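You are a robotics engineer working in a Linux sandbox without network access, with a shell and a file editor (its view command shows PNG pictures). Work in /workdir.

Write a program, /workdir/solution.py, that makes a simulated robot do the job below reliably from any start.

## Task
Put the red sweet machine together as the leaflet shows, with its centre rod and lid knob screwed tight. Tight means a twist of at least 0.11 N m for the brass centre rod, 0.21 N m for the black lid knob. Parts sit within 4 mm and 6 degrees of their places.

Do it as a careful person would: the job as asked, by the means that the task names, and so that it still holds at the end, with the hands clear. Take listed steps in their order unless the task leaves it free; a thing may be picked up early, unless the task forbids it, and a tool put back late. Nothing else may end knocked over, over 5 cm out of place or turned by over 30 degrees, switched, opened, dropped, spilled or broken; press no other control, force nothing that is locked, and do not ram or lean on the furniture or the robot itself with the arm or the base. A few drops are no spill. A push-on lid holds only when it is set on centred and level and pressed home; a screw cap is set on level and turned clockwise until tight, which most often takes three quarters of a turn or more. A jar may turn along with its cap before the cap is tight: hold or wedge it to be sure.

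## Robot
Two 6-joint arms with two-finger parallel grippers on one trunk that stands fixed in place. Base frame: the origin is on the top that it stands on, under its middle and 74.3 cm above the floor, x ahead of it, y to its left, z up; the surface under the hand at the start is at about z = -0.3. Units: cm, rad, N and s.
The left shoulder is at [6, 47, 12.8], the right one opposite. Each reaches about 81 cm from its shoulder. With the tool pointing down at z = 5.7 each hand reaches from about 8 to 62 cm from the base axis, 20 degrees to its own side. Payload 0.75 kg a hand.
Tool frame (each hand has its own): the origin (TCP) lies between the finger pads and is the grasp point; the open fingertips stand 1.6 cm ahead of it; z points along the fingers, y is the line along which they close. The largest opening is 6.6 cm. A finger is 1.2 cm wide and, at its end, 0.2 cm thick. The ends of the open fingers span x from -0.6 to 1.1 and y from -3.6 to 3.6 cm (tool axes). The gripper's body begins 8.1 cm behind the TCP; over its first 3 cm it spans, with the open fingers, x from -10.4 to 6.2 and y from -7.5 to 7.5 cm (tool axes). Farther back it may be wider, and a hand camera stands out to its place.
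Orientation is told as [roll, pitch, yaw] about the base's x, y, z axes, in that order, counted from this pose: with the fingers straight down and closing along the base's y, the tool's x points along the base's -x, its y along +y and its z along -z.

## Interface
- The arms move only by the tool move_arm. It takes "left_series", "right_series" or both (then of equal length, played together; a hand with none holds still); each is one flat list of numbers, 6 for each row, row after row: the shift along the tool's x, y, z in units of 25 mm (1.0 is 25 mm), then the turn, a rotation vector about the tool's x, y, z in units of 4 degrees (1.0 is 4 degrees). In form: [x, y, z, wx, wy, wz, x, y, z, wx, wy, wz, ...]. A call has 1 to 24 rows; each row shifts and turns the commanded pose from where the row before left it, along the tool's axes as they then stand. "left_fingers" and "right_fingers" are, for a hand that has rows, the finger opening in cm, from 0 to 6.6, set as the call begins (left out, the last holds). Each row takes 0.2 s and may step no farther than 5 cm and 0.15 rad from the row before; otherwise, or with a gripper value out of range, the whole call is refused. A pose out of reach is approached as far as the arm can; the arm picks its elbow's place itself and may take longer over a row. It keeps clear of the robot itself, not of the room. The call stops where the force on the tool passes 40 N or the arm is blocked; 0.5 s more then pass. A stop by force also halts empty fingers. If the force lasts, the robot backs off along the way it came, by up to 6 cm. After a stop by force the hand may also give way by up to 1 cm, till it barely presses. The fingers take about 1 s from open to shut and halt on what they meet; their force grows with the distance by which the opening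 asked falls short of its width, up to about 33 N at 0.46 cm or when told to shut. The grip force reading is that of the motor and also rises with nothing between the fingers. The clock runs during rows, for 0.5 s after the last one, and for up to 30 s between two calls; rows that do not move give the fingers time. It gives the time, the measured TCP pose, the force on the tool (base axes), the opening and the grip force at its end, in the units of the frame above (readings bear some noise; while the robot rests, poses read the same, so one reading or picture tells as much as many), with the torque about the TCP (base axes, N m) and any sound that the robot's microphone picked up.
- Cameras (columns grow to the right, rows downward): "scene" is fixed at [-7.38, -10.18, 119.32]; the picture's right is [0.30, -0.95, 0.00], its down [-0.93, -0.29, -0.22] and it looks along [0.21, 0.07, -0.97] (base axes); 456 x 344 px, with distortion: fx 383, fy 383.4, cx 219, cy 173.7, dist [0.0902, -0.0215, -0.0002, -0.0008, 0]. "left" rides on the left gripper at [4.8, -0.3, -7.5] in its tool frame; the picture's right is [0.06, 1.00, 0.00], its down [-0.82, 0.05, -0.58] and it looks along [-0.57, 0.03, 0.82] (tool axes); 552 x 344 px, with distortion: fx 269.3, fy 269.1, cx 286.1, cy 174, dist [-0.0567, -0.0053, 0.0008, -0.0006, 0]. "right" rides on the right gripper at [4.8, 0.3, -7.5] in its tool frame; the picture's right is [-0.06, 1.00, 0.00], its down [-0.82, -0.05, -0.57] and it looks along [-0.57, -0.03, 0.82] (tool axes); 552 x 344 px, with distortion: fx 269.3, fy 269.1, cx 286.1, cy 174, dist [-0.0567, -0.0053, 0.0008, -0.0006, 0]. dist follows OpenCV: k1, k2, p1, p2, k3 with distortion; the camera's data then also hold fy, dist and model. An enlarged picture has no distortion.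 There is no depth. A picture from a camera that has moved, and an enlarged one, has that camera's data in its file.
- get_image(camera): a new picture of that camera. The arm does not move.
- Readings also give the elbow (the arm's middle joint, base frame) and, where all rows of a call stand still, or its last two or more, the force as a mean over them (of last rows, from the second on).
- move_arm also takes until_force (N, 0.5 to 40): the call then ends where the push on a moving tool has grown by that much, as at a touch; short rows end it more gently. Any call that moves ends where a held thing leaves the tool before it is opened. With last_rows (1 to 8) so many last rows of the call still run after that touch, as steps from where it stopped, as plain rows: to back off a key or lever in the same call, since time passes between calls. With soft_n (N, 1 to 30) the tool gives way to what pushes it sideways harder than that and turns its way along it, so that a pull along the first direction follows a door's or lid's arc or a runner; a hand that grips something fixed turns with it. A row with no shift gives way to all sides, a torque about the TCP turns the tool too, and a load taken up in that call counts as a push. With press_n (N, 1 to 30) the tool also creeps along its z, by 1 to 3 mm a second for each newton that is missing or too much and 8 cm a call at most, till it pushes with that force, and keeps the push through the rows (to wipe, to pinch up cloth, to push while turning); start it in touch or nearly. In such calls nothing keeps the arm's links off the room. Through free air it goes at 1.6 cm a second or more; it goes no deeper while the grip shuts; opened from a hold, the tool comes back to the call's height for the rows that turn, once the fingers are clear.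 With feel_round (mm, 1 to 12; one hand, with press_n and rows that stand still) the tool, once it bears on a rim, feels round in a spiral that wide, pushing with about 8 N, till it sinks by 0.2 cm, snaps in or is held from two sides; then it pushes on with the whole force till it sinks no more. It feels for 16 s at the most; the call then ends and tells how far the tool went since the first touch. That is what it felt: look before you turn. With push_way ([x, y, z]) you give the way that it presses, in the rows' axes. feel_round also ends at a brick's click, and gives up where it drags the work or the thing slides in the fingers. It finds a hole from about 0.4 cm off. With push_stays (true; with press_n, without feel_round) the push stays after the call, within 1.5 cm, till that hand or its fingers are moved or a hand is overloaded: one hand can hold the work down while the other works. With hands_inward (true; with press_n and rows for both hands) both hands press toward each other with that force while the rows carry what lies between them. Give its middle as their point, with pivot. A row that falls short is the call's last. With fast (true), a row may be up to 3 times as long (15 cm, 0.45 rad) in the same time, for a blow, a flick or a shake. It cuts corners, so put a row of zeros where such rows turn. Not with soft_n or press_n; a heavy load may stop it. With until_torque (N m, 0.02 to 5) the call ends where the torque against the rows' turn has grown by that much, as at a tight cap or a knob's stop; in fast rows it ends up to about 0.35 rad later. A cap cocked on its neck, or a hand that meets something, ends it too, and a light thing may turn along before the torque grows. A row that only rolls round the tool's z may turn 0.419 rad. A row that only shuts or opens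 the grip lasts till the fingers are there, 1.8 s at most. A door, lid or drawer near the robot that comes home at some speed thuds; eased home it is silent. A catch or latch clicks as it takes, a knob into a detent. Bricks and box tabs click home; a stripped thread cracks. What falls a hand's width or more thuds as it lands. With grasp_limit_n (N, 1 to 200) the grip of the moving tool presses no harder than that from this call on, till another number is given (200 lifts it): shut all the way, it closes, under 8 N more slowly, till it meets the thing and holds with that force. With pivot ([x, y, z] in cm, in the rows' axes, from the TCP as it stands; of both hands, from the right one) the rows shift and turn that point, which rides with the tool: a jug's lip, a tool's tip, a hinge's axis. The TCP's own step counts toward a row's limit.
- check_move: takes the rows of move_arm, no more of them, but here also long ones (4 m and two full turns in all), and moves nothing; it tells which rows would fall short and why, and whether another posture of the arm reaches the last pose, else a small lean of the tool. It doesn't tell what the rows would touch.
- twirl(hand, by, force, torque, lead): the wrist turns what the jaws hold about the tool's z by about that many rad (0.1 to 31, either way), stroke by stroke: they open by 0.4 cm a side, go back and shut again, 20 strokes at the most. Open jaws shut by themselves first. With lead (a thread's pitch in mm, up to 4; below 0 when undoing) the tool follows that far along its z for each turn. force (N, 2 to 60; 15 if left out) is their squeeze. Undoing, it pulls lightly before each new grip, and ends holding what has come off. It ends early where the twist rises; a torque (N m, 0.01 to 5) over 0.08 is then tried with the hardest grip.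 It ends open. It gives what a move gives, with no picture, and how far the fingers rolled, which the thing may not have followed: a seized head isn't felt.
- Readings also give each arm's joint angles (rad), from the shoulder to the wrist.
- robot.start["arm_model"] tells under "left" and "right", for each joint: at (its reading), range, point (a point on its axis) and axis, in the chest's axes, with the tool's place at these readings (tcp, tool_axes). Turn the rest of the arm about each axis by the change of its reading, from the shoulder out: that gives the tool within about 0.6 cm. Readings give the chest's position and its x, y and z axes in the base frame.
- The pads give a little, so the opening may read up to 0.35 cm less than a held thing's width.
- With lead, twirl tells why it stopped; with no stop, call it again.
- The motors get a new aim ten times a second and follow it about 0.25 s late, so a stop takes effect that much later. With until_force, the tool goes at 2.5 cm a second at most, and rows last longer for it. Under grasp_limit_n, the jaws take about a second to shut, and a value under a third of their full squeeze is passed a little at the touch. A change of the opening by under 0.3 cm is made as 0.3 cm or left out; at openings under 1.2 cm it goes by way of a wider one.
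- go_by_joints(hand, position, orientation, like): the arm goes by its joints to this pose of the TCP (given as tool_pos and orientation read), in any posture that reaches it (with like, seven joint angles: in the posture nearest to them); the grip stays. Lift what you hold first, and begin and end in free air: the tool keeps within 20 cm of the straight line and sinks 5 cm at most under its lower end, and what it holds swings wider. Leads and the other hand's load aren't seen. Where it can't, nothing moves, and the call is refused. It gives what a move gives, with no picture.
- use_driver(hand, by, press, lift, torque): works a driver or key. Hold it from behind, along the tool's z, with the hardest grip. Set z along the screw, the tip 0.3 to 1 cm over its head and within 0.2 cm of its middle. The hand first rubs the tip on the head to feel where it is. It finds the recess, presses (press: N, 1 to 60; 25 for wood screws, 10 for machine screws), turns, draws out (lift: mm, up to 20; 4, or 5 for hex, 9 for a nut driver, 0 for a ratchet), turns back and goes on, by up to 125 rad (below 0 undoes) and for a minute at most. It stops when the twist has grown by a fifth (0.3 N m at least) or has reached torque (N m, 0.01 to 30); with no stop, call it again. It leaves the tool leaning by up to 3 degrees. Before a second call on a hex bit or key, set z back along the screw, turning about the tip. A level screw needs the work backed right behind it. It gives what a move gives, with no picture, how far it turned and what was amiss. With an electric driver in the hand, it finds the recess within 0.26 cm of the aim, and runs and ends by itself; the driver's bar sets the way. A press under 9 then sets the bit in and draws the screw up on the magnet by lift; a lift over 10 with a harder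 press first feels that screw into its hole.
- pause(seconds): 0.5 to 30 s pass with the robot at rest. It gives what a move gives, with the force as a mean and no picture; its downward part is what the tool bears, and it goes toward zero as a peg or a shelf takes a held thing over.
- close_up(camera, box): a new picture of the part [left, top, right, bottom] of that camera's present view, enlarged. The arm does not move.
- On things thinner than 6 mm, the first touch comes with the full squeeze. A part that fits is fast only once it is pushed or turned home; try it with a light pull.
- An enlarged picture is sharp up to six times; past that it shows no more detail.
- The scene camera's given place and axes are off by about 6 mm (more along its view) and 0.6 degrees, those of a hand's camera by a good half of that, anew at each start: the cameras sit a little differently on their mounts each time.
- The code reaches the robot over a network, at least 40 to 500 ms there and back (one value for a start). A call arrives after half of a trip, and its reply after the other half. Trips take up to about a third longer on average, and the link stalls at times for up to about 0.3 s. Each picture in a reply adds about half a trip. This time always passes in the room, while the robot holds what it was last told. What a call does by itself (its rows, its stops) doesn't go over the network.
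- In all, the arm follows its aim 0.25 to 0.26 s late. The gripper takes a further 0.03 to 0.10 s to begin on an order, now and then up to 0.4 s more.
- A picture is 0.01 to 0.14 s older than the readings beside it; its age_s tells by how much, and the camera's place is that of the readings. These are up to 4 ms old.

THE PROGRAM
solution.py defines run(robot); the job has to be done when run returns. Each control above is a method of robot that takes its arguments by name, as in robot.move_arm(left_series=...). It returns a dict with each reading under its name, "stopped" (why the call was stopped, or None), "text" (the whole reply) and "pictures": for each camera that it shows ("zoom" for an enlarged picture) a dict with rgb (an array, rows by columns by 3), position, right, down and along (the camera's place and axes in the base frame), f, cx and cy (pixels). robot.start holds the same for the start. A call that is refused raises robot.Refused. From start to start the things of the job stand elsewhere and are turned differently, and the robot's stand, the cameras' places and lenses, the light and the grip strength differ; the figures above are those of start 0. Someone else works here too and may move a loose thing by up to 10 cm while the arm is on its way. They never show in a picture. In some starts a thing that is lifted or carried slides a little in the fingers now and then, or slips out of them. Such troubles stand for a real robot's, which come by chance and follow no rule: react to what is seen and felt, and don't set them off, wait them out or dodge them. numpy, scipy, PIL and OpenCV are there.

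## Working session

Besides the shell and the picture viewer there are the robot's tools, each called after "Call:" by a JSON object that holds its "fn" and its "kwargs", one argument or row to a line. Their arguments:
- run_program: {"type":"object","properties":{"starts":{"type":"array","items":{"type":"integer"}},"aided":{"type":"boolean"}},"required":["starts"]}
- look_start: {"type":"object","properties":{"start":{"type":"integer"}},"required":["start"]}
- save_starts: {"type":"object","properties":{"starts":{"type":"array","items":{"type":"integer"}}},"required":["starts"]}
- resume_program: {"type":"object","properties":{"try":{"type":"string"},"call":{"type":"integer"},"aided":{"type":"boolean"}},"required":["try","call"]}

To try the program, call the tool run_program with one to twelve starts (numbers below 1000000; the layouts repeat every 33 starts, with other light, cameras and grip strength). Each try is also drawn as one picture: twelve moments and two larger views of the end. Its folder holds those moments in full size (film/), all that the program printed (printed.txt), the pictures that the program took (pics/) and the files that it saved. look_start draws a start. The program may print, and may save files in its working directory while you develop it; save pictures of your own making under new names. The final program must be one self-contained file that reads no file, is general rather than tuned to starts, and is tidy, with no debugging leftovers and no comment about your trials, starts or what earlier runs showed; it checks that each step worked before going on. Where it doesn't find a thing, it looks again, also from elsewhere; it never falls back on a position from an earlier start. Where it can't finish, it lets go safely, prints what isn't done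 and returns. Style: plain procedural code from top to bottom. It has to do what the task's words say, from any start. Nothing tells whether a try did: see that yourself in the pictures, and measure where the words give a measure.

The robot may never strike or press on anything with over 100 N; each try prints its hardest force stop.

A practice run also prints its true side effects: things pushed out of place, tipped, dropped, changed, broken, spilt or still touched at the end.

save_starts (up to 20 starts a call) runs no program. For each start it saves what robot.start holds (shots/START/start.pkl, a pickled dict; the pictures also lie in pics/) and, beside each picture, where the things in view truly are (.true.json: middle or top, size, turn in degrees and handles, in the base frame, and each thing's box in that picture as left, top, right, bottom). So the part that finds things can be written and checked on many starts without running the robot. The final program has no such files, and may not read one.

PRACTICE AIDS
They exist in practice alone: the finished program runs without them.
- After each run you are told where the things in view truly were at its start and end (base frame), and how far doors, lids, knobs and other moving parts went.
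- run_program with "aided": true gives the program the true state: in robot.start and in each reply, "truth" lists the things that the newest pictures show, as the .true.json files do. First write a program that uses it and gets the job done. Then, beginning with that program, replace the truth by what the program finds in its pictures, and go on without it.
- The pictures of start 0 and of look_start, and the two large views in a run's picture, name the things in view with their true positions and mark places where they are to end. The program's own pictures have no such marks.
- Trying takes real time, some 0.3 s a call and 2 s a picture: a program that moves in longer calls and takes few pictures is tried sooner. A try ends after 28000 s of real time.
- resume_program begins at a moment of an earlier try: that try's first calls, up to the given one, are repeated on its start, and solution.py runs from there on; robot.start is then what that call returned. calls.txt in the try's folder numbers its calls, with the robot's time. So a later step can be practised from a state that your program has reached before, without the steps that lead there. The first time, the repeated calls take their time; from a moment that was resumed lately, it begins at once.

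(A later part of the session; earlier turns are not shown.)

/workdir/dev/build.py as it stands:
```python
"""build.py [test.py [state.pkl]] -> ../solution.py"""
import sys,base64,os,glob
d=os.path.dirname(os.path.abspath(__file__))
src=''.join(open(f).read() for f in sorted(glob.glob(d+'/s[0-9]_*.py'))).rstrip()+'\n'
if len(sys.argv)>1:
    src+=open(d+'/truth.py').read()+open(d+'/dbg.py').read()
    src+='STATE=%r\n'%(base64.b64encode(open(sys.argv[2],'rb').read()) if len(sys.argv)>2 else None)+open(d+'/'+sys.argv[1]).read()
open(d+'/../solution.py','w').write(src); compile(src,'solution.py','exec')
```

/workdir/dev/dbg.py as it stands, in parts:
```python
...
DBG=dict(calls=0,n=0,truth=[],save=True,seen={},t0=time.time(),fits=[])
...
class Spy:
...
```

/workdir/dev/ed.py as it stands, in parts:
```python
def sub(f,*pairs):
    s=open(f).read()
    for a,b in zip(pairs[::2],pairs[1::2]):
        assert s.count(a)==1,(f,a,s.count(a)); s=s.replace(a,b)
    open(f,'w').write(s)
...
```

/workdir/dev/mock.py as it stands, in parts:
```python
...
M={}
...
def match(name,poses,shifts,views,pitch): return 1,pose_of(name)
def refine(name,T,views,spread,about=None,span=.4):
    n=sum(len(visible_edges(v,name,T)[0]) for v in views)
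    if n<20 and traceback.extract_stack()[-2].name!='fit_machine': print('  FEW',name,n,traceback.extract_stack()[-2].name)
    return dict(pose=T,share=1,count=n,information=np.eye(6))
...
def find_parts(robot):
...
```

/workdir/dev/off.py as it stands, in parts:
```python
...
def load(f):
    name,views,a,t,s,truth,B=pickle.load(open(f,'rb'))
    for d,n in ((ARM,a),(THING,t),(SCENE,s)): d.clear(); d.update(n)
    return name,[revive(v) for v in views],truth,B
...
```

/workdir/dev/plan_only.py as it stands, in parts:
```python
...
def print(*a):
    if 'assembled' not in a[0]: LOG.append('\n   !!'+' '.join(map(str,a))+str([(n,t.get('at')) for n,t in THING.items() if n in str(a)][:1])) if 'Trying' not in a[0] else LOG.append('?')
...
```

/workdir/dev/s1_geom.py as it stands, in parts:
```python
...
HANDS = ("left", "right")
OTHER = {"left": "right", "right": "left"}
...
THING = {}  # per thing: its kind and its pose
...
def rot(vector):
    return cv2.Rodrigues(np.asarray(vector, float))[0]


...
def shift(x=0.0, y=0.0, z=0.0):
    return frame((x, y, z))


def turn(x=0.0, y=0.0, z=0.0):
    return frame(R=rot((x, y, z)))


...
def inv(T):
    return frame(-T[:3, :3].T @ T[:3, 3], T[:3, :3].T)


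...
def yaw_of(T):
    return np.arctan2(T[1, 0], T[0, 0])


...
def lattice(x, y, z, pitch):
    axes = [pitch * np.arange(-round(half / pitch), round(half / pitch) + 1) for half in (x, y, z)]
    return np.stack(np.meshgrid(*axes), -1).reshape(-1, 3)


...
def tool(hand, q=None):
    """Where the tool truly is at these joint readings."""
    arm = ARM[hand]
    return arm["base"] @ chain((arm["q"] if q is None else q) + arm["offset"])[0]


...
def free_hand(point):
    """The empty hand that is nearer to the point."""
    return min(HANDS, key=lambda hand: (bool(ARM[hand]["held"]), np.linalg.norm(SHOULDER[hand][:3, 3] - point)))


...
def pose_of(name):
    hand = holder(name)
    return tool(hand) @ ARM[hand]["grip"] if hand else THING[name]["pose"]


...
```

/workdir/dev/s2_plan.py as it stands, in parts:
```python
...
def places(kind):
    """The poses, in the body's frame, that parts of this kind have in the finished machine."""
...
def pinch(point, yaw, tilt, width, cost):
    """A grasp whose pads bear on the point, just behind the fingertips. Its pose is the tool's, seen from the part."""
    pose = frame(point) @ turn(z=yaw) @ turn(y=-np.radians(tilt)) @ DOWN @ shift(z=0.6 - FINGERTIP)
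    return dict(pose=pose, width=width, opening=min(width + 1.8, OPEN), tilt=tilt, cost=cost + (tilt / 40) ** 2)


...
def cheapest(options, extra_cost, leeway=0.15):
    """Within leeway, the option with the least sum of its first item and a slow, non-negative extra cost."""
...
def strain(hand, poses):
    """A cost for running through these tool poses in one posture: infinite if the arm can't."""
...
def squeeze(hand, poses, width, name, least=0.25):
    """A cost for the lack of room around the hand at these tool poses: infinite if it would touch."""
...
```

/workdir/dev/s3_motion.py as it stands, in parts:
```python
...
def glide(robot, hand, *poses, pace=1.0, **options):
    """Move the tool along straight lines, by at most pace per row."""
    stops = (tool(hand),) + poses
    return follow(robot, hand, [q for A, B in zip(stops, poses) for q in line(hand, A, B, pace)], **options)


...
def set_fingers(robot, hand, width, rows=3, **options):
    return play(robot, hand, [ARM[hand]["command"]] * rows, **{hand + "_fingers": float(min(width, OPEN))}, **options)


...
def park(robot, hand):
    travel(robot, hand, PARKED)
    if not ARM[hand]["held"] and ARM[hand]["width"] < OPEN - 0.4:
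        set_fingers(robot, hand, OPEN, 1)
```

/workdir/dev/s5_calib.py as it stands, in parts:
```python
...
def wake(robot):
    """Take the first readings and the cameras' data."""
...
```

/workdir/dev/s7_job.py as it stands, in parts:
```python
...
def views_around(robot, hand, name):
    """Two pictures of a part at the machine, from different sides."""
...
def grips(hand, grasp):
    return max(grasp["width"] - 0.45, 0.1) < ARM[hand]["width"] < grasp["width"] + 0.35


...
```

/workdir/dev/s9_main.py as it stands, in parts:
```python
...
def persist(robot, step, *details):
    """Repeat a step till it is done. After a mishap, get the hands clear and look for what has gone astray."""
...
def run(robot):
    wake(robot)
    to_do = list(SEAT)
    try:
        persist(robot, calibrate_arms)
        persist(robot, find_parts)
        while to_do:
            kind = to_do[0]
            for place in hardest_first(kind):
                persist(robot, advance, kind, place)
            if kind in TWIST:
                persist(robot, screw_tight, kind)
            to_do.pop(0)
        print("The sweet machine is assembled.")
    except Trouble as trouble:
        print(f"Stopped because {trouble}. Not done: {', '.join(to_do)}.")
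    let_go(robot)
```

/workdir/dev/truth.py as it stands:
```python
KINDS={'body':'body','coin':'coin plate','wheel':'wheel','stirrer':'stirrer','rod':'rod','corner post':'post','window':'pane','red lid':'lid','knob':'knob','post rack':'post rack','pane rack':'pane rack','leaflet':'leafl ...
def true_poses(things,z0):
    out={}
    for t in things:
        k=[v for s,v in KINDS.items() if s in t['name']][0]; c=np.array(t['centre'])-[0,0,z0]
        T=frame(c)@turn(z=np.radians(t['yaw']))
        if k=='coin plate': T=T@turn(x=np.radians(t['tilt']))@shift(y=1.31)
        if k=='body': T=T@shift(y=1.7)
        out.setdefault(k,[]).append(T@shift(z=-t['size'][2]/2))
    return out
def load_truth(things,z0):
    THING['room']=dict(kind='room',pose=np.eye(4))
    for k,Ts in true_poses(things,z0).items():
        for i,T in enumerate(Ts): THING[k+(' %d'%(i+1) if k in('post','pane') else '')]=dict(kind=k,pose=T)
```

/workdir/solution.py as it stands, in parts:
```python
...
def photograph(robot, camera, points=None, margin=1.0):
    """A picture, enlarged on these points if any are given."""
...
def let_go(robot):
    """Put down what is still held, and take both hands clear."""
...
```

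```bash
cd /workdir/dev; mkdir -p v0130; cp s[0-9]_*.py v0130/; ls s[0-9]_*.py; cat ed.py; cat mock.py; cat e17.py; cat none.py; sed -n 80,200p dbg.py | cut -c1-220
```

```text
s1_geom.py
s2_plan.py
s3_motion.py
s4_vision.py
s5_calib.py
s6_find.py
s7_job.py
s8_screw.py
s9_main.py
def sub(f,*pairs):
    s=open(f).read()
    for a,b in zip(pairs[::2],pairs[1::2]):
        assert s.count(a)==1,(f,a,s.count(a)); s=s.replace(a,b)
    open(f,'w').write(s)
def redef(f,name,new):
    """replace the top-level def"""
    import re
    s=open(f).read(); m=re.search(r'^def %s\(.*?(?=^\S|\Z)'%name,s,re.S|re.M); assert m,(f,name)
    open(f,'w').write(s[:m.start()]+(new.strip('\n')+'\n\n\n' if new else '')+s[m.end():])
"""mock.py starts... : control flow + planning on a perfect kinematic robot, no vision"""
import json,time,sys,glob,pickle,traceback
for f in sorted(glob.glob('s[0-9]_*.py'))+['truth.py']: exec(compile(open(f).read(),f,'exec'))
M={}
def take_readings(r,old=take_readings): return old(r) if 'time' in r else r
def anchor(robot,hand): ARM[hand]['calls']=0
def give(q): return np.zeros(6),np.zeros(6)+1e-6
STIFFNESS=STIFFNESS*1e3
def play(robot,hand,commands,**o):
    a=ARM[hand]; M['calls']+=(len(commands)+23)//24; M['rows']+=len(commands)
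    for c in commands:
        d,an=apart(chain(a['command'])[0],chain(c)[0]); a['command']=c
        if d>4.6 or an>.145: print('  BIG ROW',round(d,1),round(an,3),traceback.extract_stack()[-3].name)
    a['q']=commands[-1]; M['q3']=max(M.get('q3',0),max(c[2] for c in commands))
    if hand+'_fingers' in o: a['width']=o[hand+'_fingers'] or M['w']
    t=[t['turned'] for t in (THING['rod'],THING['knob']) if 'turned' in t]
    return {'stopped':None,hand+'_wrist_force':[0,0,0],hand+'_wrist_torque':[0,0,.3*bool(t and t[-1]>25)]}
def photograph(robot,camera,points=None,margin=1): M['pics']+=1; return sight(camera)
def match(name,poses,shifts,views,pitch): return 1,pose_of(name)
def refine(name,T,views,spread,about=None,span=.4):
    n=sum(len(visible_edges(v,name,T)[0]) for v in views)
    if n<20 and traceback.extract_stack()[-2].name!='fit_machine': print('  FEW',name,n,traceback.extract_stack()[-2].name)
    return dict(pose=T,share=1,count=n,information=np.eye(6))
def pick(robot,hand,name,grasp,old=pick): M["picks"]=M.get("picks","")+" %s%s%d"%(name[:2],hand[0].upper(),grasp["tilt"]); M.update(w=grasp['width'],turn=0); return old(robot,hand,name,grasp)
def lower(robot,hand,aim,entry,floor,*a,old=lower,**k): return old(robot,hand,aim,entry,max(floor,0),*a,**k)
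def find_lost_things(robot): pass
def lacks_slot(*a): return False
def calibrate_arms(robot): return True
def find_parts(robot):
    for h in HANDS: c=NOMINAL.copy(); c[14]=-z0; set_calibration(h,c)
    load_truth(th,z0); THING.setdefault('leaflet',dict(kind='leaflet',pose=upright(66,0,-np.pi/2)))
    for k in SEAT:
        for i in range(4 if k in('post','pane') else 1):
            n=k+(' %d'%(i+1))*(k in('post','pane'))
            if n not in THING: THING[n]=dict(kind=k,pose=None); THING[n]['pose']=frame(free_spots(n)[0][:3,3])
    for n,t in THING.items():
        t.update(tried=[],setbacks=0)
        if t['kind'] in SEAT: t['pose']=shift(z=DICE.uniform(-.25,.1))@t['pose']
    for h in HANDS: park(robot,h)
    return True
for s in map(int,sys.argv[1:]):
    th=max((json.load(open('../shots/%d/pics/000_%s.true.json'%(s,c)))['things'] for c in ('scene','left','right')),key=len)
    z0=th[0]['foot_top_z'][0]; THING.clear(); t0=time.time(); M.update(calls=0,rows=0,pics=0)
    class R: start=pickle.load(open('../shots/%d/start.pkl'%s,'rb'))
    print('start',s); run(R); print('  ',M['calls'],'calls',M['rows'],'rows',M.pop("picks"),'q3 %.2f'%M.pop('q3'),flush=True)
# coin plate tipped on its back, then fitted; lid dropped onto the edge of a rack, found and picked again
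G=np.random.default_rng(int(time.time()*1000)%100000)
def drop_at(robot,name,poses):
    hand=holder(name); a=ARM[hand]
    b=cheapest([(strain(hand,[T@a['grasp']['pose']])+G.uniform(0,3),T) for T in poses],lambda T: 0 if clearance(hand,joints(hand,T@inv(a['grip'])))>0.5 else np.inf)
    if not b: raise RuntimeError('nowhere to drop')
    travel(robot,hand,joints(hand,b[1]@inv(a['grip'])))
    THING[name].update(pose=shift(*G.normal(0,1.2,2))@pose_of(name),lost=True); a['held']=None
    set_fingers(robot,hand,a['grasp']['width']+0.7,6); say('DROPPED',name,six(pose_of(name)))
    for h in HANDS: get_clear(robot,h)
    find_lost_things(robot); say('FOUND',name,six(pose_of(name)),versus(name))
def take(robot,name):
    if not holder(name):
        b=cheapest(ways_to_hold(name),lambda h,g:room_to_hold(name,h,g))
        if not b: raise RuntimeError('no grasp')
        park(robot,OTHER[b[1]]); pick(robot,b[1],name,b[2])
    return True
@wrap
def _find_parts(old,robot):
    r=old(robot); n='coin plate'
    if 'done' in DBG: return r
    DBG['done']=1
    if int(round(robot.start['left_tool_pos'][0]*100))%2:
        print('faces')
        for g in GRASPS[n]: g['cost']-=7*(g['width']<1)
    else:
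        persist(robot,take,n)
        try: drop_at(robot,n,[frame((*T[:2,3],z))@turn(z=G.uniform(0,6.3))@turn(x=-0.45) for T in free_spots(n)[:400] for z in (1,2.5)]); print('on its back')
        except RuntimeError: print('plain')
        for g in GRASPS[n]: g['cost']-=2*(g['width']==2.2)
    return r
    r=old(); say('  calib',SIGHTINGS[-1][0],fits()[-24:],r.round(1)[-5:]); return r
@wrap
def _calibrate(old,robot,hand,*a):
    r=old(robot,hand,*a); say('CALIB',hand,r,six(pose_of('body')),six(DBG['B']) if 'B' in DBG else ''); return r
@wrap
def _find_front(old,views): r=old(views); say('FRONT',six(pose_of('body')),six(DBG['B']) if 'B' in DBG else '')
def measured(label,name,call):
    T=pose_of(name); fits(); M=frame(middle_of(kind_of(name)))
    try: return call()
    finally:
        say(label,name,fits(),six(inv(T@M)@pose_of(name)@M),versus(name))
        if DBG['fit'][0]==name: show(name,T,DBG['fit'][3],label)
@wrap
def _look_again(old,robot,hand,name,earlier): return measured('look',name,lambda:old(robot,hand,name,earlier))
@wrap
def _measure_hold(old,robot,hand,goal): return measured('hold',ARM[hand]['held'],lambda:old(robot,hand,goal))
@wrap
def _inspect(old,robot,hand,name,goal):
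    try: return measured('inspect',name,lambda:old(robot,hand,name,goal))
    finally: say('  off goal',six(inv(pose_of('body')@goal)@DBG['fit'][2]['pose'])); dump('insp',name,DBG['fit'][3])
@wrap
def _pick(old,robot,hand,name,grasp): say('PICK',name,hand,'tilt',grasp['tilt'],apply(grasp['pose'],(0,0,1))); return old(robot,hand,name,grasp)
@wrap
def _grips(old,hand,grasp): say('  width',ARM[hand]['width']); return old(hand,grasp)
@wrap
def _settle(old,robot,hand,T,*a):
    m=np.abs(apply(T,(0,0,1))-apply(tool(hand),(0,0,1))).max()
    try: old(robot,hand,T,*a)
    finally:
        if not DBG.get('screwing') or m>0.5: say('  settled',six(inv(T)@tool(hand)),'from %.2f'%m)
@wrap
def _anchor(old,robot,hand):
    T=tool(hand); old(robot,hand); d=apart(T,tool(hand))[0]
    if d>0.25: say('  ANCHOR moved',d,ARM[hand]['q'])
@wrap
def _nudge(old,robot,hand,step,**k):
    r=old(robot,hand,step,**k)
    if 'aim' in DBG: o=apply(inv(DBG['aim']),pose_of(ARM[hand]['held'])[:3,3]); DBG['low'].append('(%d %d %.2f|%.0f)'%(o[0]*100,o[1]*100,o[2],r[hand+'_wrist_force'][2]))
    return r
@wrap
def _lower(old,robot,hand,aim,*a,**k):
    DBG.update(aim=aim,low=[])
    try: return old(robot,hand,aim,*a,**k)
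    finally: del DBG['aim']; say('  low',''.join(DBG['low']))
@wrap
def _move_body(old,T):
    if DBG.get('ready'): say('BODY MOVED',six(inv(pose_of('body'))@T))
    old(T)
@wrap
def _follow(old,robot,hand,path,press=0,**o):
    q=ARM[hand]['q']; r=old(robot,hand,path,press,**o)
    if press:
        e=apply(inv(tool(hand,path[-1])),apply(tool(hand),(0,0,1)))-(0,0,1); DBG.setdefault('st',[]).append('%d(%d %d %d)'%(100*r[hand+'_wrist_torque'][2],*(100*e)))
    elif DBG.get('st'): say('  stroke %.1f'%THING[DBG['screwing']]['turned'],' '.join(DBG.pop('st')))
    return r
MOT=open('motion.txt','w')
@wrap
def _play(old,robot,hand,commands,**o):
    a=ARM[hand]; q0=a['q']; r=old(robot,hand,commands,**o)
    builtins.print(DBG['calls'],HANDS.index(hand),int('aim' in DBG),int(bool(a['held'])),*np.round(np.r_[a['command'],a['q'],q0,a['way'],r[hand+'_wrist_force'],r[hand+'_wrist_torque']],4),file=MOT,flush=True); return r
@wrap
def _plan_strokes(old,name): p=old(name); DBG['screwing']=name; say('SCREW',name,p[0],p[1]['tilt'],len(p[2])); return p
@wrap
def _persist(old,robot,*a): DBG.update(ready=len(a)>1,screwing=None); old(robot,*a); checkpoint(a[1] if len(a)>1 else 'bearings')
@wrap
def _run(old,robot):
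    try: old(Spy(robot))
    except Exception: builtins.print('\n'.join(l for l in traceback.format_exc().splitlines() if '^^' not in l and 'lambda' not in l)[-500:])
```

```bash
cd /workdir/dev; python3 - <<'EOF'
from ed import *
s=open('s8_screw.py').read().rstrip('\n')
s+='''


def turn_stirrer(robot, angle):
    """Turn the stirrer on its spindle, by whichever of its arms a hand can reach past the rod."""
    def arc(grasp):
        return [pose_of("stirrer") @ turn(z=step) @ grasp["pose"] for step in np.linspace(0, angle, 5)]

    def poses(grasp):
        return [T @ shift(z=-back) for T in arc(grasp) for back in (0, grasp["away"])]

    grasps = [pinch(rot((0, 0, way)) @ (2.7, 0, 0.35), way + yaw, tilt, 0.5, 0)
              for way in circle(4) for yaw in circle(2) for tilt in (25, -25, 35, -35, 45, -45, 55)]
    best = cheapest([(strain(hand, poses(grasp)) + grasp["cost"], hand, grasp) for hand in HANDS for grasp in grasps],
                    lambda hand, grasp: squeeze(hand, poses(grasp), grasp["opening"], "stirrer"))
    if best:
        _, hand, grasp = best
        park(robot, OTHER[hand])
        close_in(robot, hand, "stirrer", grasp)
        set_fingers(robot, hand, 0, 6)
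        if grips(hand, grasp):
            glide(robot, hand, *arc(grasp)[1:], pace=0.4)
        set_fingers(robot, hand, grasp["opening"], 5)
        glide(robot, hand, tool(hand) @ shift(z=-grasp["away"]), pace=0.7)


def square_stirrer(robot):
    """The rod may drag the stirrer round. Measure that and turn it back. Returns whether no more is to be done."""
    thing, hand = THING["stirrer"], free_hand(pose_of("body")[:3, 3])
    park(robot, OTHER[hand])
    views = views_around(robot, hand, "stirrer")
    place = pose_of("body") @ places("stirrer")[0]
    turns = [place @ turn(z=angle) for angle in circle(45) / 4 - np.pi / 4]
    T = match("stirrer", turns, lattice(0.2, 0.2, 0, 0.1), views, 0.2)[1]
    thing["pose"] = refine("stirrer", T, views, (0.1, 0.1, 0.03, 0.005, 0.005, 0.1), span=0.2)["pose"]
    skew = yaw_of(inv(place) @ thing["pose"])
    if abs(skew) < 0.08 or thing["setbacks"] > 3:
        print(f"The stirrer stands {abs(np.degrees(skew)):.0f} degrees from square.")
        return True
    thing["setbacks"] += 1
    turn_stirrer(robot, -skew)
    return False


'''
open('s8_screw.py','w').write(s)
sub('s9_main.py','''                persist(robot, screw_tight, kind)
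''','''                persist(robot, screw_tight, kind)
            if kind == "rod":
                persist(robot, square_stirrer)
''')
EOF
tail -c 300 v0130/s8_screw.py | cat -A | tail -5; head -3 s9_main.py
cat > plan_stir.py <<'EOF'
"""which grasp turn_stirrer picks in each layout (mock robot)"""
src=open('mock.py').read().split('for s in map(int')[0]; exec(src)
def close_in(robot,hand,name,grasp,old=close_in): M['g']=M.get('g','')+' %s%d'%(hand[0].upper(),grasp['tilt']); M['w']=.45; return old(robot,hand,name,grasp)
for s in map(int,sys.argv[1:]):
    th=max((json.load(open('../shots/%d/pics/000_%s.true.json'%(s,c)))['things'] for c in ('scene','left','right')),key=len)
    z0=th[0]['foot_top_z'][0]; THING.clear(); t0=time.time(); M.update(calls=0,rows=0,pics=0,g='')
    class R: start=pickle.load(open('../shots/%d/start.pkl'%s,'rb'))
    wake(R); find_parts(R)
    for k in ('coin plate','wheel','stirrer','rod'): THING[k].update(pose=pose_of('body')@places(k)[0]@shift(z=-.5*(k=='rod')),fitted=True)
    for a in (.2,-.2,.75,-.75):
        try: M['g']+=' |'; turn_stirrer(R,a)
        except Trouble as t: M['g']+=str(t)
    print(s,M['g'],'%.0fs'%(time.time()-t0),flush=True)
EOF
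nproc; (timeout 500 python3 plan_stir.py $(seq 0 16) & timeout 500 python3 plan_stir.py $(seq 17 32); wait) 2>&1 | sort -n
```

```text
    print(f"The {name} held a twist of {max(held):.2f} N m.")$
    inspect(robot, hand, name, upright(0, 0, 0, SEAT[kind_of(name)][0] - THREAD))$
    return True$
$
$
# ---------------------------------------------------------------- the job

def get_clear(robot, hand):
2
                                                                   ~~~~~^^^^^^^^
                                                                   ~~~~~^^^^^^^^
                                   ~~~~~^^^^^^^
                                   ~~~~~^^^^^^^
                       ~~~~~~~~~~~~^^^^^
                       ~~~~~~~~~~~~^^^^^
    best = cheapest([(strain(hand, poses(grasp)) + grasp["cost"], hand, grasp) for hand in HANDS for grasp in grasps],
    best = cheapest([(strain(hand, poses(grasp)) + grasp["cost"], hand, grasp) for hand in HANDS for grasp in grasps],
    return [T @ shift(z=-back) for T in arc(grasp) for back in (0, grasp["away"])]
    return [T @ shift(z=-back) for T in arc(grasp) for back in (0, grasp["away"])]
    try: M['g']+=' |'; turn_stirrer(R,a)
    try: M['g']+=' |'; turn_stirrer(R,a)
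  File "/workdir/dev/plan_stir.py", line 11, in <module>
  File "/workdir/dev/plan_stir.py", line 11, in <module>
  File "s8_screw.py", line 101, in poses
  File "s8_screw.py", line 101, in poses
  File "s8_screw.py", line 105, in turn_stirrer
  File "s8_screw.py", line 105, in turn_stirrer
KeyError: 'away'
KeyError: 'away'
Traceback (most recent call last):
Traceback (most recent call last):
```

```bash
cd /workdir/dev; python3 - <<'EOF'
from ed import *
sub('s8_screw.py','''    grasps = [pinch(rot((0, 0, way)) @ (2.7, 0, 0.35), way + yaw, tilt, 0.5, 0)
''','''    grasps = [dict(pinch(rot((0, 0, way)) @ (2.7, 0, 0.35), way + yaw, tilt, 0.5, 0), away=4)
''')
EOF
(timeout 550 python3 plan_stir.py $(seq 0 16) & timeout 550 python3 plan_stir.py $(seq 17 32); wait) 2>&1 | sort -n
```

```text
0  | L-35 | R-35 | R-35 | L-35 7s
1  | L-35 | L-35 | L-35 | L-35 9s
2  | L-35 | L-35 | R-35 | L-35 6s
3  | R-35 | R-35 | R-35 | R-35 9s
4  | L-35 | R-35 | R-35 | L-35 6s
5  | L-35 | R-35 | L-35 | R-35 6s
6  | L-35 | L-35 | L-35 | L-35 8s
7  | R-35 | R-35 | R-35 | L-35 7s
8  | L-35 | L-35 | L-35 | L-35 7s
9  | L-35 | L-35 | R-35 | L-35 7s
10  | L-35 | L-35 | R-35 | L-35 7s
11  | L-35 | R-35 | R-35 | L-35 6s
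12  | R-35 | L-35 | L-35 | L-35 8s
13  | L-35 | L-35 | L-35 | L-35 8s
14  | L-35 | L-35 | R-35 | L-35 6s
15  | L-35 | L-35 | L-35 | L-35 7s
16  | L-35 | L-35 | R-35 | L-35 6s
17  | L-35 | L-35 | R-35 | L-35 6s
18  | R-35 | L-35 | L-35 | R45 7s
19  | L-35 | L-35 | L-35 | L-35 9s
20  | L-35 | L-35 | R-35 | L-35 7s
21  | L-35 | L-35 | L-35 | L-35 7s
22  | L-35 | R-35 | L-35 | R-35 7s
23  | L-35 | L-35 | L-35 | L-35 7s
24  | L-35 | L-35 | R-35 | L-35 6s
25  | R-35 | L-35 | R-35 | L-35 7s
26  | R-35 | L-35 | R-35 | L-35 6s
27  | R-35 | L-35 | R-35 | L-35 6s
28  | R-35 | L-35 | R-35 | L-35 6s
29  | L-35 | L-35 | R-35 | L-35 7s
30  | L-35 | R-35 | R-35 | L-35 6s
31  | R-35 | L-35 | L-35 | L-35 7s
32  | L-35 | L-35 | L-35 | L-35 9s
```

```bash
cd /workdir/dev; cat > e18.py <<'EOF'
# wheel, stirrer, rod; then skew the stirrer on purpose and square it again
def true_skew():
    t={k:[x for x in DBG['truth'] if k in x['name']] for k in ('stirrer','wheel','rod','body')}
    y=np.degrees(yaw_of(DBG['B']))
    return ' '.join('%s %.0f'%(k[:2],(t[k][0]['yaw']-y+p/2)%p-p/2) for k,p in (('stirrer',90),('wheel',120),('rod',360)) if t[k])
def job(robot):
    wake(robot); persist(robot,calibrate_arms); persist(robot,find_parts)
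    for kind in ('wheel','stirrer','rod'): persist(robot,advance,kind,places(kind)[0])
    persist(robot,screw_tight,'rod'); persist(robot,square_stirrer); print('true',true_skew())
    for a in (0.2,-0.45,0.74):
        turn_stirrer(robot,a); photograph(robot,'scene'); s=true_skew(); THING['stirrer'].update(setbacks=0,pose=pose_of('body')@places('stirrer')[0])
        persist(robot,square_stirrer); print('true',s,'->',true_skew(),'tries',THING['stirrer']['setbacks'])
    let_go(robot)
def run(robot):
    try: job(Spy(robot))
    except Exception: builtins.print('\n'.join(l for l in traceback.format_exc().splitlines() if '^^' not in l and 'lambda' not in l)[-500:])
EOF
python3 build.py e18.py
```

```text
(no output)
```

Call:
{"fn": "run_program", "kwargs": {
  "starts": [176,177,180,183,186,196],
  "aided": true
}}

```text
start 176: the program ran to its end; ended at 1384 s after 636 calls; force stops 0; side effects: none; picture: runs/047_start176/film.png
truly, at the start (base frame, cm): red sweet machine body middle [29.5, 3.0, 6.3], turned -93.0 degrees; grooved corner post middle [32.8, -15.8, 6.5], turned -86.0 degrees; grooved corner post middle [39.5, -15.4, 6.5], turned -86.0 degrees; grooved corner post middle [33.2, -22.8, 6.5], turned -86.0 degrees; grooved corner post middle [39.9, -22.3, 6.5], turned -86.0 degrees; yellow-edged window pane middle [22.9, 32.0, 5.5], turned -95.0 degrees; yellow-edged window pane middle [27.9, 31.6, 5.5], turned -95.0 degrees; yellow-edged window pane middle [33.2, 31.1, 5.5], turned -95.0 degrees; yellow-edged window pane middle [38.2, 30.7, 5.5], turned -95.0 degrees; coin plate middle [4.5, -14.4, 0.9], turned -19.0 degrees; white dispensing wheel middle [47.7, 6.2, 0.7], turned -113.0 degrees; blue stirrer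 middle [9.7, 19.2, 0.2], turned -57.0 degrees; square red lid middle [27.6, -39.7, 0.9], turned 155.0 degrees; brass centre rod middle [45.1, -9.3, 5.5], turned -90.0 degrees; black lid knob middle [10.4, 6.8, 0.4], turned 105.0 degrees; holed post rack middle [32.5, -19.3, 0.5], turned -86.0 degrees
truly, at the end (base frame, cm): red sweet machine body middle [29.5, 3.0, 6.3], turned -93.0 degrees; grooved corner post middle [32.8, -15.8, 6.5], turned -86.0 degrees; grooved corner post middle [39.5, -15.4, 6.5], turned -86.0 degrees; grooved corner post middle [33.2, -22.8, 6.5], turned -86.0 degrees; grooved corner post middle [39.9, -22.3, 6.5], turned -86.0 degrees; yellow-edged window pane middle [22.9, 32.0, 5.5], turned -95.0 degrees; yellow-edged window pane middle [27.9, 31.6, 5.5], turned -95.0 degrees; yellow-edged window pane middle [33.2, 31.1, 5.5], turned -95.0 degrees; yellow-edged window pane middle [38.2, 30.7, 5.5], turned -95.0 degrees; coin plate middle [4.5, -14.4, 0.9], turned -19.0 degrees; white dispensing wheel middle [31.3, 2.9, 9.4], turned 148.0 degrees; blue stirrer middle [31.3, 2.9, 11.3], turned 177.0 degrees; square red lid middle [27.6, -39.7, 0.9], turned 155.0 degrees; brass centre rod middle [31.2, 2.9, 18.0], turned -32.0 degrees; black lid knob middle [10.4, 6.8, 0.4], turned 105.0 degrees; slotted pane rack middle [30.5, 31.3, 0.8], turned -95.0 degrees
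[201] Trying again: the wheel isn't held as planned
[481] The rod held a twist of 0.18 N m.
[495] The stirrer stands 0 degrees from square.
[495] true st 1 wh 1 ro 61
[538] The stirrer stands 0 degrees from square.
[538] true st 12 wh 1 ro 61 -> st 0 wh 1 ro 61 tries 1
[585] The stirrer stands 0 degrees from square.
[585] true st -25 wh 1 ro 61 -> st 0 wh 1 ro 61 tries 1
[635] The stirrer stands 1 degrees from square.
[635] true st 43 wh 1 ro 61 -> st 0 wh 1 ro 61 tries 1

start 177: the program ran to its end; ended at 1335 s after 599 calls; force stops 0; side effects: none; picture: runs/047_start177/film.png
truly, at the start (base frame, cm): red sweet machine body middle [25.7, 13.4, 6.2], turned -97.0 degrees; grooved corner post middle [34.9, -11.4, 6.4], turned -98.0 degrees; grooved corner post middle [41.6, -12.4, 6.4], turned -98.0 degrees; grooved corner post middle [33.9, -18.3, 6.4], turned -98.0 degrees; grooved corner post middle [40.5, -19.3, 6.4], turned -98.0 degrees; yellow-edged window pane middle [26.1, 33.1, 5.4], turned -104.0 degrees; yellow-edged window pane middle [30.9, 31.8, 5.4], turned -104.0 degrees; yellow-edged window pane middle [36.1, 30.5, 5.4], turned -104.0 degrees; yellow-edged window pane middle [41.0, 29.2, 5.4], turned -104.0 degrees; coin plate middle [6.5, 10.4, 0.8], turned 149.0 degrees; white dispensing wheel middle [43.2, 13.8, 0.6], turned -8.0 degrees; blue stirrer middle [3.1, 26.4, 0.1], turned 110.0 degrees; square red lid middle [7.0, -27.7, 0.8], turned 174.0 degrees; brass centre rod middle [31.1, -3.2, 5.3], turned -60.0 degrees; black lid knob middle [35.3, -30.2, 0.3], turned -110.0 degrees; holed post rack middle [33.9, -14.8, 0.4], turned -98.0 degrees
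truly, at the end (base frame, cm): red sweet machine body middle [25.8, 13.5, 6.2], turned -97.0 degrees; grooved corner post middle [34.9, -11.4, 6.4], turned -98.0 degrees; grooved corner post middle [41.6, -12.4, 6.4], turned -98.0 degrees; grooved corner post middle [33.9, -18.3, 6.4], turned -98.0 degrees; grooved corner post middle [40.5, -19.3, 6.4], turned -98.0 degrees; yellow-edged window pane middle [26.1, 33.1, 5.4], turned -104.0 degrees; yellow-edged window pane middle [30.9, 31.8, 5.4], turned -104.0 degrees; yellow-edged window pane middle [36.1, 30.5, 5.4], turned -104.0 degrees; yellow-edged window pane middle [41.0, 29.2, 5.4], turned -104.0 degrees; coin plate middle [6.5, 10.4, 0.8], turned 149.0 degrees; white dispensing wheel middle [27.5, 13.2, 9.3], turned 144.0 degrees; blue stirrer middle [27.4, 13.3, 11.2], turned -8.0 degrees; square red lid middle [7.0, -27.7, 0.8], turned 174.0 degrees; brass centre rod middle [27.5, 13.3, 17.9], turned -135.0 degrees; black lid knob middle [35.3, -30.2, 0.3], turned -110.0 degrees; slotted pane rack middle [33.5, 31.1, 0.7], turned -104.0 degrees
[439] The rod held a twist of 0.17 N m.
[456] The stirrer stands 0 degrees from square.
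[456] true st 0 wh 1 ro -38
[505] The stirrer stands 1 degrees from square.
[505] true st 12 wh 1 ro -38 -> st 0 wh 1 ro -38 tries 1
[554] The stirrer stands 0 degrees from square.
[554] true st -27 wh 1 ro -38 -> st 0 wh 1 ro -38 tries 1
[598] The stirrer stands 1 degrees from square.
[598] true st 42 wh 1 ro -38 -> st -1 wh 1 ro -38 tries 1

start 180: the program ran to its end; ended at 1293 s after 622 calls; force stops 0; side effects: none; picture: runs/047_start180/film.png
truly, at the start (base frame, cm): red sweet machine body middle [28.7, 10.0, 6.3], turned -88.0 degrees; grooved corner post middle [32.1, -8.2, 6.4], turned -86.0 degrees; grooved corner post middle [38.8, -7.8, 6.4], turned -86.0 degrees; grooved corner post middle [32.6, -15.2, 6.4], turned -86.0 degrees; grooved corner post middle [39.3, -14.7, 6.4], turned -86.0 degrees; yellow-edged window pane middle [30.9, 35.7, 5.5], turned -82.0 degrees; yellow-edged window pane middle [35.8, 36.4, 5.5], turned -82.0 degrees; yellow-edged window pane middle [41.2, 37.2, 5.5], turned -82.0 degrees; yellow-edged window pane middle [46.1, 37.9, 5.5], turned -82.0 degrees; coin plate middle [10.3, -2.8, 0.9], turned -68.0 degrees; white dispensing wheel middle [19.5, 24.5, 0.6], turned -87.0 degrees; blue stirrer middle [10.1, 9.7, 0.1], turned -175.0 degrees; square red lid middle [32.2, -31.2, 0.8], turned -87.0 degrees; brass centre rod middle [45.2, 9.2, 5.4], turned -73.0 degrees; black lid knob middle [44.3, 1.8, 0.3], turned -137.0 degrees; holed post rack middle [31.9, -11.7, 0.4], turned -86.0 degrees
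truly, at the end (base frame, cm): red sweet machine body middle [28.7, 10.0, 6.3], turned -88.0 degrees; grooved corner post middle [32.1, -8.2, 6.4], turned -86.0 degrees; grooved corner post middle [38.8, -7.8, 6.4], turned -86.0 degrees; grooved corner post middle [32.6, -15.2, 6.4], turned -86.0 degrees; grooved corner post middle [39.3, -14.7, 6.4], turned -86.0 degrees; yellow-edged window pane middle [30.9, 35.7, 5.5], turned -82.0 degrees; yellow-edged window pane middle [35.8, 36.4, 5.5], turned -82.0 degrees; yellow-edged window pane middle [41.2, 37.2, 5.5], turned -82.0 degrees; yellow-edged window pane middle [46.1, 37.9, 5.5], turned -82.0 degrees; coin plate middle [10.3, -2.8, 0.9], turned -68.0 degrees; white dispensing wheel middle [30.4, 10.1, 9.3], turned 152.0 degrees; blue stirrer middle [30.4, 10.1, 11.2], turned 92.0 degrees; square red lid middle [32.2, -31.2, 0.8], turned -87.0 degrees; brass centre rod middle [30.4, 10.1, 18.0], turned -44.0 degrees; black lid knob middle [44.3, 1.8, 0.3], turned -137.0 degrees; slotted pane rack middle [38.5, 36.8, 0.7], turned -82.0 degrees
[228] Trying again: the stirrer isn't where it was
[466] The rod held a twist of 0.19 N m.
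[480] The stirrer stands 0 degrees from square.
[480] true st 0 wh 0 ro 44
[530] The stirrer stands 1 degrees from square.
[530] true st 11 wh 0 ro 44 -> st 0 wh 0 ro 44 tries 1
[573] The stirrer stands 0 degrees from square.
[573] true st -27 wh 0 ro 44 -> st 0 wh 0 ro 44 tries 1
[621] The stirrer stands 1 degrees from square.
[621] true st 42 wh 0 ro 44 -> st 0 wh 0 ro 44 tries 1

start 183: the program ran to its end; ended at 1366 s after 638 calls; force stops 0; side effects: none; picture: runs/047_start183/film.png
truly, at the start (base frame, cm): red sweet machine body middle [20.4, 1.0, 6.2], turned 104.0 degrees; grooved corner post middle [26.6, -26.4, 6.3], turned -93.0 degrees; grooved corner post middle [33.3, -26.7, 6.3], turned -93.0 degrees; grooved corner post middle [26.2, -33.3, 6.3], turned -93.0 degrees; grooved corner post middle [32.9, -33.7, 6.3], turned -93.0 degrees; yellow-edged window pane middle [17.6, 21.0, 5.4], turned -80.0 degrees; yellow-edged window pane middle [22.5, 21.9, 5.4], turned -80.0 degrees; yellow-edged window pane middle [27.9, 22.9, 5.4], turned -80.0 degrees; yellow-edged window pane middle [32.8, 23.8, 5.4], turned -80.0 degrees; coin plate middle [42.1, -36.3, 0.8], turned 91.0 degrees; white dispensing wheel middle [52.8, 18.5, 0.5], turned 165.0 degrees; blue stirrer middle [38.3, -4.6, 0.0], turned 125.0 degrees; square red lid middle [29.9, -55.4, 0.7], turned 175.0 degrees; brass centre rod middle [34.4, -19.3, 5.3], turned -129.0 degrees; black lid knob middle [17.6, -13.2, 0.2], turned -109.0 degrees; holed post rack middle [25.9, -29.8, 0.3], turned -93.0 degrees
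truly, at the end (base frame, cm): red sweet machine body middle [20.4, 1.0, 6.2], turned 104.0 degrees; grooved corner post middle [26.6, -26.4, 6.3], turned -93.0 degrees; grooved corner post middle [33.3, -26.7, 6.3], turned -93.0 degrees; grooved corner post middle [26.2, -33.3, 6.3], turned -93.0 degrees; grooved corner post middle [32.9, -33.7, 6.3], turned -93.0 degrees; yellow-edged window pane middle [17.6, 21.0, 5.4], turned -80.0 degrees; yellow-edged window pane middle [22.5, 21.9, 5.4], turned -80.0 degrees; yellow-edged window pane middle [27.9, 22.9, 5.4], turned -80.0 degrees; yellow-edged window pane middle [32.8, 23.8, 5.4], turned -80.0 degrees; coin plate middle [42.1, -36.3, 0.8], turned 91.0 degrees; white dispensing wheel middle [18.7, 0.6, 9.2], turned -16.0 degrees; blue stirrer middle [18.8, 0.5, 11.1], turned -76.0 degrees; square red lid middle [29.9, -55.4, 0.7], turned 175.0 degrees; brass centre rod middle [18.8, 0.6, 17.8], turned 8.0 degrees; black lid knob middle [17.6, -13.2, 0.2], turned -109.0 degrees; holed post rack middle [25.9, -29.8, 0.3], turned -93.0 degrees
[460] The rod held a twist of 0.23 N m.
[475] The stirrer stands 0 degrees from square.
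[475] true st 0 wh 0 ro -96
[534] The stirrer stands 0 degrees from square.
[534] true st 12 wh 0 ro -96 -> st 0 wh 0 ro -96 tries 1
[580] The stirrer stands 1 degrees from square.
[580] true st -27 wh 0 ro -96 -> st 1 wh 0 ro -96 tries 1
[636] The stirrer stands 1 degrees from square.
[636] true st 43 wh 0 ro -96 -> st 0 wh 0 ro -96 tries 1

start 186: the program ran to its end; ended at 1279 s after 613 calls; force stops 0; side effects: none; picture: runs/047_start186/film.png
truly, at the start (base frame, cm): red sweet machine body middle [23.5, 5.2, 6.8], turned -108.0 degrees; grooved corner post middle [36.6, -19.6, 6.9], turned -107.0 degrees; grooved corner post middle [43.0, -21.6, 6.9], turned -107.0 degrees; grooved corner post middle [34.5, -26.3, 6.9], turned -107.0 degrees; grooved corner post middle [40.9, -28.3, 6.9], turned -107.0 degrees; yellow-edged window pane middle [23.0, 34.9, 6.0], turned -115.0 degrees; yellow-edged window pane middle [27.5, 32.8, 6.0], turned -115.0 degrees; yellow-edged window pane middle [32.4, 30.5, 6.0], turned -115.0 degrees; yellow-edged window pane middle [37.0, 28.4, 6.0], turned -115.0 degrees; coin plate middle [20.0, -18.0, 1.4], turned 101.0 degrees; white dispensing wheel middle [50.5, 24.8, 1.1], turned -28.0 degrees; blue stirrer middle [45.4, 8.6, 0.6], turned 157.0 degrees; square red lid middle [36.1, -42.4, 1.3], turned -176.0 degrees; brass centre rod middle [48.9, -5.1, 5.9], turned -94.0 degrees; black lid knob middle [37.4, -10.3, 0.8], turned -79.0 degrees; holed post rack middle [35.1, -22.8, 0.9], turned -107.0 degrees
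truly, at the end (base frame, cm): red sweet machine body middle [23.5, 5.2, 6.8], turned -108.0 degrees; grooved corner post middle [36.6, -19.6, 6.9], turned -107.0 degrees; grooved corner post middle [43.0, -21.6, 6.9], turned -107.0 degrees; grooved corner post middle [34.5, -26.3, 6.9], turned -107.0 degrees; grooved corner post middle [40.9, -28.3, 6.9], turned -107.0 degrees; yellow-edged window pane middle [23.0, 34.9, 6.0], turned -115.0 degrees; yellow-edged window pane middle [27.5, 32.8, 6.0], turned -115.0 degrees; yellow-edged window pane middle [32.4, 30.5, 6.0], turned -115.0 degrees; yellow-edged window pane middle [37.0, 28.4, 6.0], turned -115.0 degrees; coin plate middle [20.0, -18.0, 1.4], turned 101.0 degrees; white dispensing wheel middle [25.1, 4.7, 9.8], turned 133.0 degrees; blue stirrer middle [25.1, 4.7, 11.7], turned -19.0 degrees; square red lid middle [36.1, -42.4, 1.3], turned -176.0 degrees; brass centre rod middle [25.1, 4.7, 18.4], turned -116.0 degrees; black lid knob middle [37.4, -10.3, 0.8], turned -79.0 degrees; slotted pane rack middle [30.0, 31.7, 1.2], turned -115.0 degrees
[221] Trying again: the stirrer isn't where it was
[472] The rod held a twist of 0.28 N m.
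[487] The stirrer stands 0 degrees from square.
[487] true st 0 wh 1 ro -8
[527] The stirrer stands 0 degrees from square.
[527] true st 11 wh 1 ro -8 -> st 0 wh 1 ro -8 tries 1
[569] The stirrer stands 0 degrees from square.
[569] true st -26 wh 1 ro -8 -> st -1 wh 1 ro -8 tries 1
[612] The stirrer stands 1 degrees from square.
[612] true st 41 wh 1 ro -8 -> st -1 wh 1 ro -8 tries 1

start 196: the program ran to its end; ended at 1481 s after 646 calls; force stops 0; side effects: none; picture: runs/047_start196/film.png
truly, at the start (base frame, cm): red sweet machine body middle [21.9, 7.8, 6.0], turned -76.0 degrees; grooved corner post middle [30.9, -13.4, 6.1], turned -92.0 degrees; grooved corner post middle [37.6, -13.7, 6.1], turned -92.0 degrees; grooved corner post middle [30.7, -20.4, 6.1], turned -92.0 degrees; grooved corner post middle [37.4, -20.7, 6.1], turned -92.0 degrees; yellow-edged window pane middle [20.1, 30.8, 5.2], turned -63.0 degrees; yellow-edged window pane middle [24.6, 33.0, 5.2], turned -63.0 degrees; yellow-edged window pane middle [29.4, 35.5, 5.2], turned -63.0 degrees; yellow-edged window pane middle [33.9, 37.7, 5.2], turned -63.0 degrees; coin plate middle [13.1, -13.2, 0.6], turned -81.0 degrees; white dispensing wheel middle [0.0, 23.4, 0.3], turned 33.0 degrees; blue stirrer middle [40.1, 9.1, -0.2], turned -53.0 degrees; square red lid middle [46.6, -33.9, 0.5], turned 29.0 degrees; brass centre rod middle [23.3, -5.6, 5.1], turned -70.0 degrees; black lid knob middle [37.4, -3.0, 0.0], turned 126.0 degrees; holed post rack middle [30.3, -16.9, 0.1], turned -92.0 degrees
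truly, at the end (base frame, cm): red sweet machine body middle [21.9, 7.8, 6.0], turned -76.0 degrees; grooved corner post middle [30.9, -13.4, 6.1], turned -92.0 degrees; grooved corner post middle [37.6, -13.7, 6.1], turned -92.0 degrees; grooved corner post middle [30.7, -20.4, 6.1], turned -92.0 degrees; grooved corner post middle [37.4, -20.7, 6.1], turned -92.0 degrees; yellow-edged window pane middle [20.1, 30.8, 5.2], turned -63.0 degrees; yellow-edged window pane middle [24.6, 33.0, 5.2], turned -63.0 degrees; yellow-edged window pane middle [29.4, 35.5, 5.2], turned -63.0 degrees; yellow-edged window pane middle [33.9, 37.7, 5.2], turned -63.0 degrees; coin plate middle [13.1, -13.2, 0.6], turned -81.0 degrees; white dispensing wheel middle [23.5, 8.2, 9.0], turned -76.0 degrees; blue stirrer middle [23.6, 8.1, 10.9], turned -75.0 degrees; square red lid middle [46.6, -33.9, 0.5], turned 29.0 degrees; brass centre rod middle [23.6, 8.2, 17.6], turned -138.0 degrees; black lid knob middle [37.4, -3.0, 0.0], turned 126.0 degrees; slotted pane rack middle [27.0, 34.3, 0.4], turned -63.0 degrees
[180] Trying again: the wheel isn't where it was
[478] The rod held a twist of 0.18 N m.
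[491] The stirrer stands 1 degrees from square.
[491] true st 0 wh 0 ro -62
[550] The stirrer stands 0 degrees from square.
[550] true st 12 wh 0 ro -62 -> st 0 wh 0 ro -62 tries 1
[596] The stirrer stands 1 degrees from square.
[596] true st -26 wh 0 ro -62 -> st 0 wh 0 ro -62 tries 1
[644] The stirrer stands 1 degrees from square.
[644] true st 42 wh 0 ro -62 -> st 1 wh 0 ro -62 tries 1
```

```bash
cd /workdir/dev; python3 build.py; cp ../solution.py clean_0340.py; wc -l ../solution.py; awk 'length>120' ../solution.py | wc -l; grep -nE "open\(|pickle|truth|DBG|imwrite" ../solution.py; diff clean_0130.py ../solution.py; timeout 500 python3 mock.py 3 | tail -5
```

```text
2076 ../solution.py
0
788:    def is_open(a, b):
801:        return [p for p in inside if np.abs(p - q).max() < 1 and is_open(q, p)]
803:    if is_open(start, goal):
1962a1963,2003
> def turn_stirrer(robot, angle):
>     """Turn the stirrer on its spindle, by whichever of its arms a hand can reach past the rod."""
>     def arc(grasp):
>         return [pose_of("stirrer") @ turn(z=step) @ grasp["pose"] for step in np.linspace(0, angle, 5)]
> 
>     def poses(grasp):
>         return [T @ shift(z=-back) for T in arc(grasp) for back in (0, grasp["away"])]
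> 
>     grasps = [dict(pinch(rot((0, 0, way)) @ (2.7, 0, 0.35), way + yaw, tilt, 0.5, 0), away=4)
>               for way in circle(4) for yaw in circle(2) for tilt in (25, -25, 35, -35, 45, -45, 55)]
>     best = cheapest([(strain(hand, poses(grasp)) + grasp["cost"], hand, grasp) for hand in HANDS for grasp in grasps],
>                     lambda hand, grasp: squeeze(hand, poses(grasp), grasp["opening"], "stirrer"))
>     if best:
>         _, hand, grasp = best
>         park(robot, OTHER[hand])
>         close_in(robot, hand, "stirrer", grasp)
>         set_fingers(robot, hand, 0, 6)
>         if grips(hand, grasp):
>             glide(robot, hand, *arc(grasp)[1:], pace=0.4)
>         set_fingers(robot, hand, grasp["opening"], 5)
>         glide(robot, hand, tool(hand) @ shift(z=-grasp["away"]), pace=0.7)
> 
> 
> def square_stirrer(robot):
>     """The rod may drag the stirrer round. Measure that and turn it back. Returns whether no more is to be done."""
>     thing, hand = THING["stirrer"], free_hand(pose_of("body")[:3, 3])
>     park(robot, OTHER[hand])
>     views = views_around(robot, hand, "stirrer")
>     place = pose_of("body") @ places("stirrer")[0]
>     turns = [place @ turn(z=angle) for angle in circle(45) / 4 - np.pi / 4]
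>     T = match("stirrer", turns, lattice(0.2, 0.2, 0, 0.1), views, 0.2)[1]
>     thing["pose"] = refine("stirrer", T, views, (0.1, 0.1, 0.03, 0.005, 0.005, 0.1), span=0.2)["pose"]
>     skew = yaw_of(inv(place) @ thing["pose"])
>     if abs(skew) < 0.08 or thing["setbacks"] > 3:
>         print(f"The stirrer stands {abs(np.degrees(skew)):.0f} degrees from square.")
>         return True
>     thing["setbacks"] += 1
>     turn_stirrer(robot, -skew)
>     return False
> 
> 
2028a2070,2071
>             if kind == "rod":
>                 persist(robot, square_stirrer)
The rod held a twist of 0.25 N m.
The stirrer stands 90 degrees from square.
The knob held a twist of 0.25 N m.
The sweet machine is assembled.
   808 calls 5846 rows  coR-8 whR0 stL35 roL35 poR0 poR0 poR0 poR0 paR25 paR-35 paR-35 paR45 liR0 knR0 q3 2.56
```

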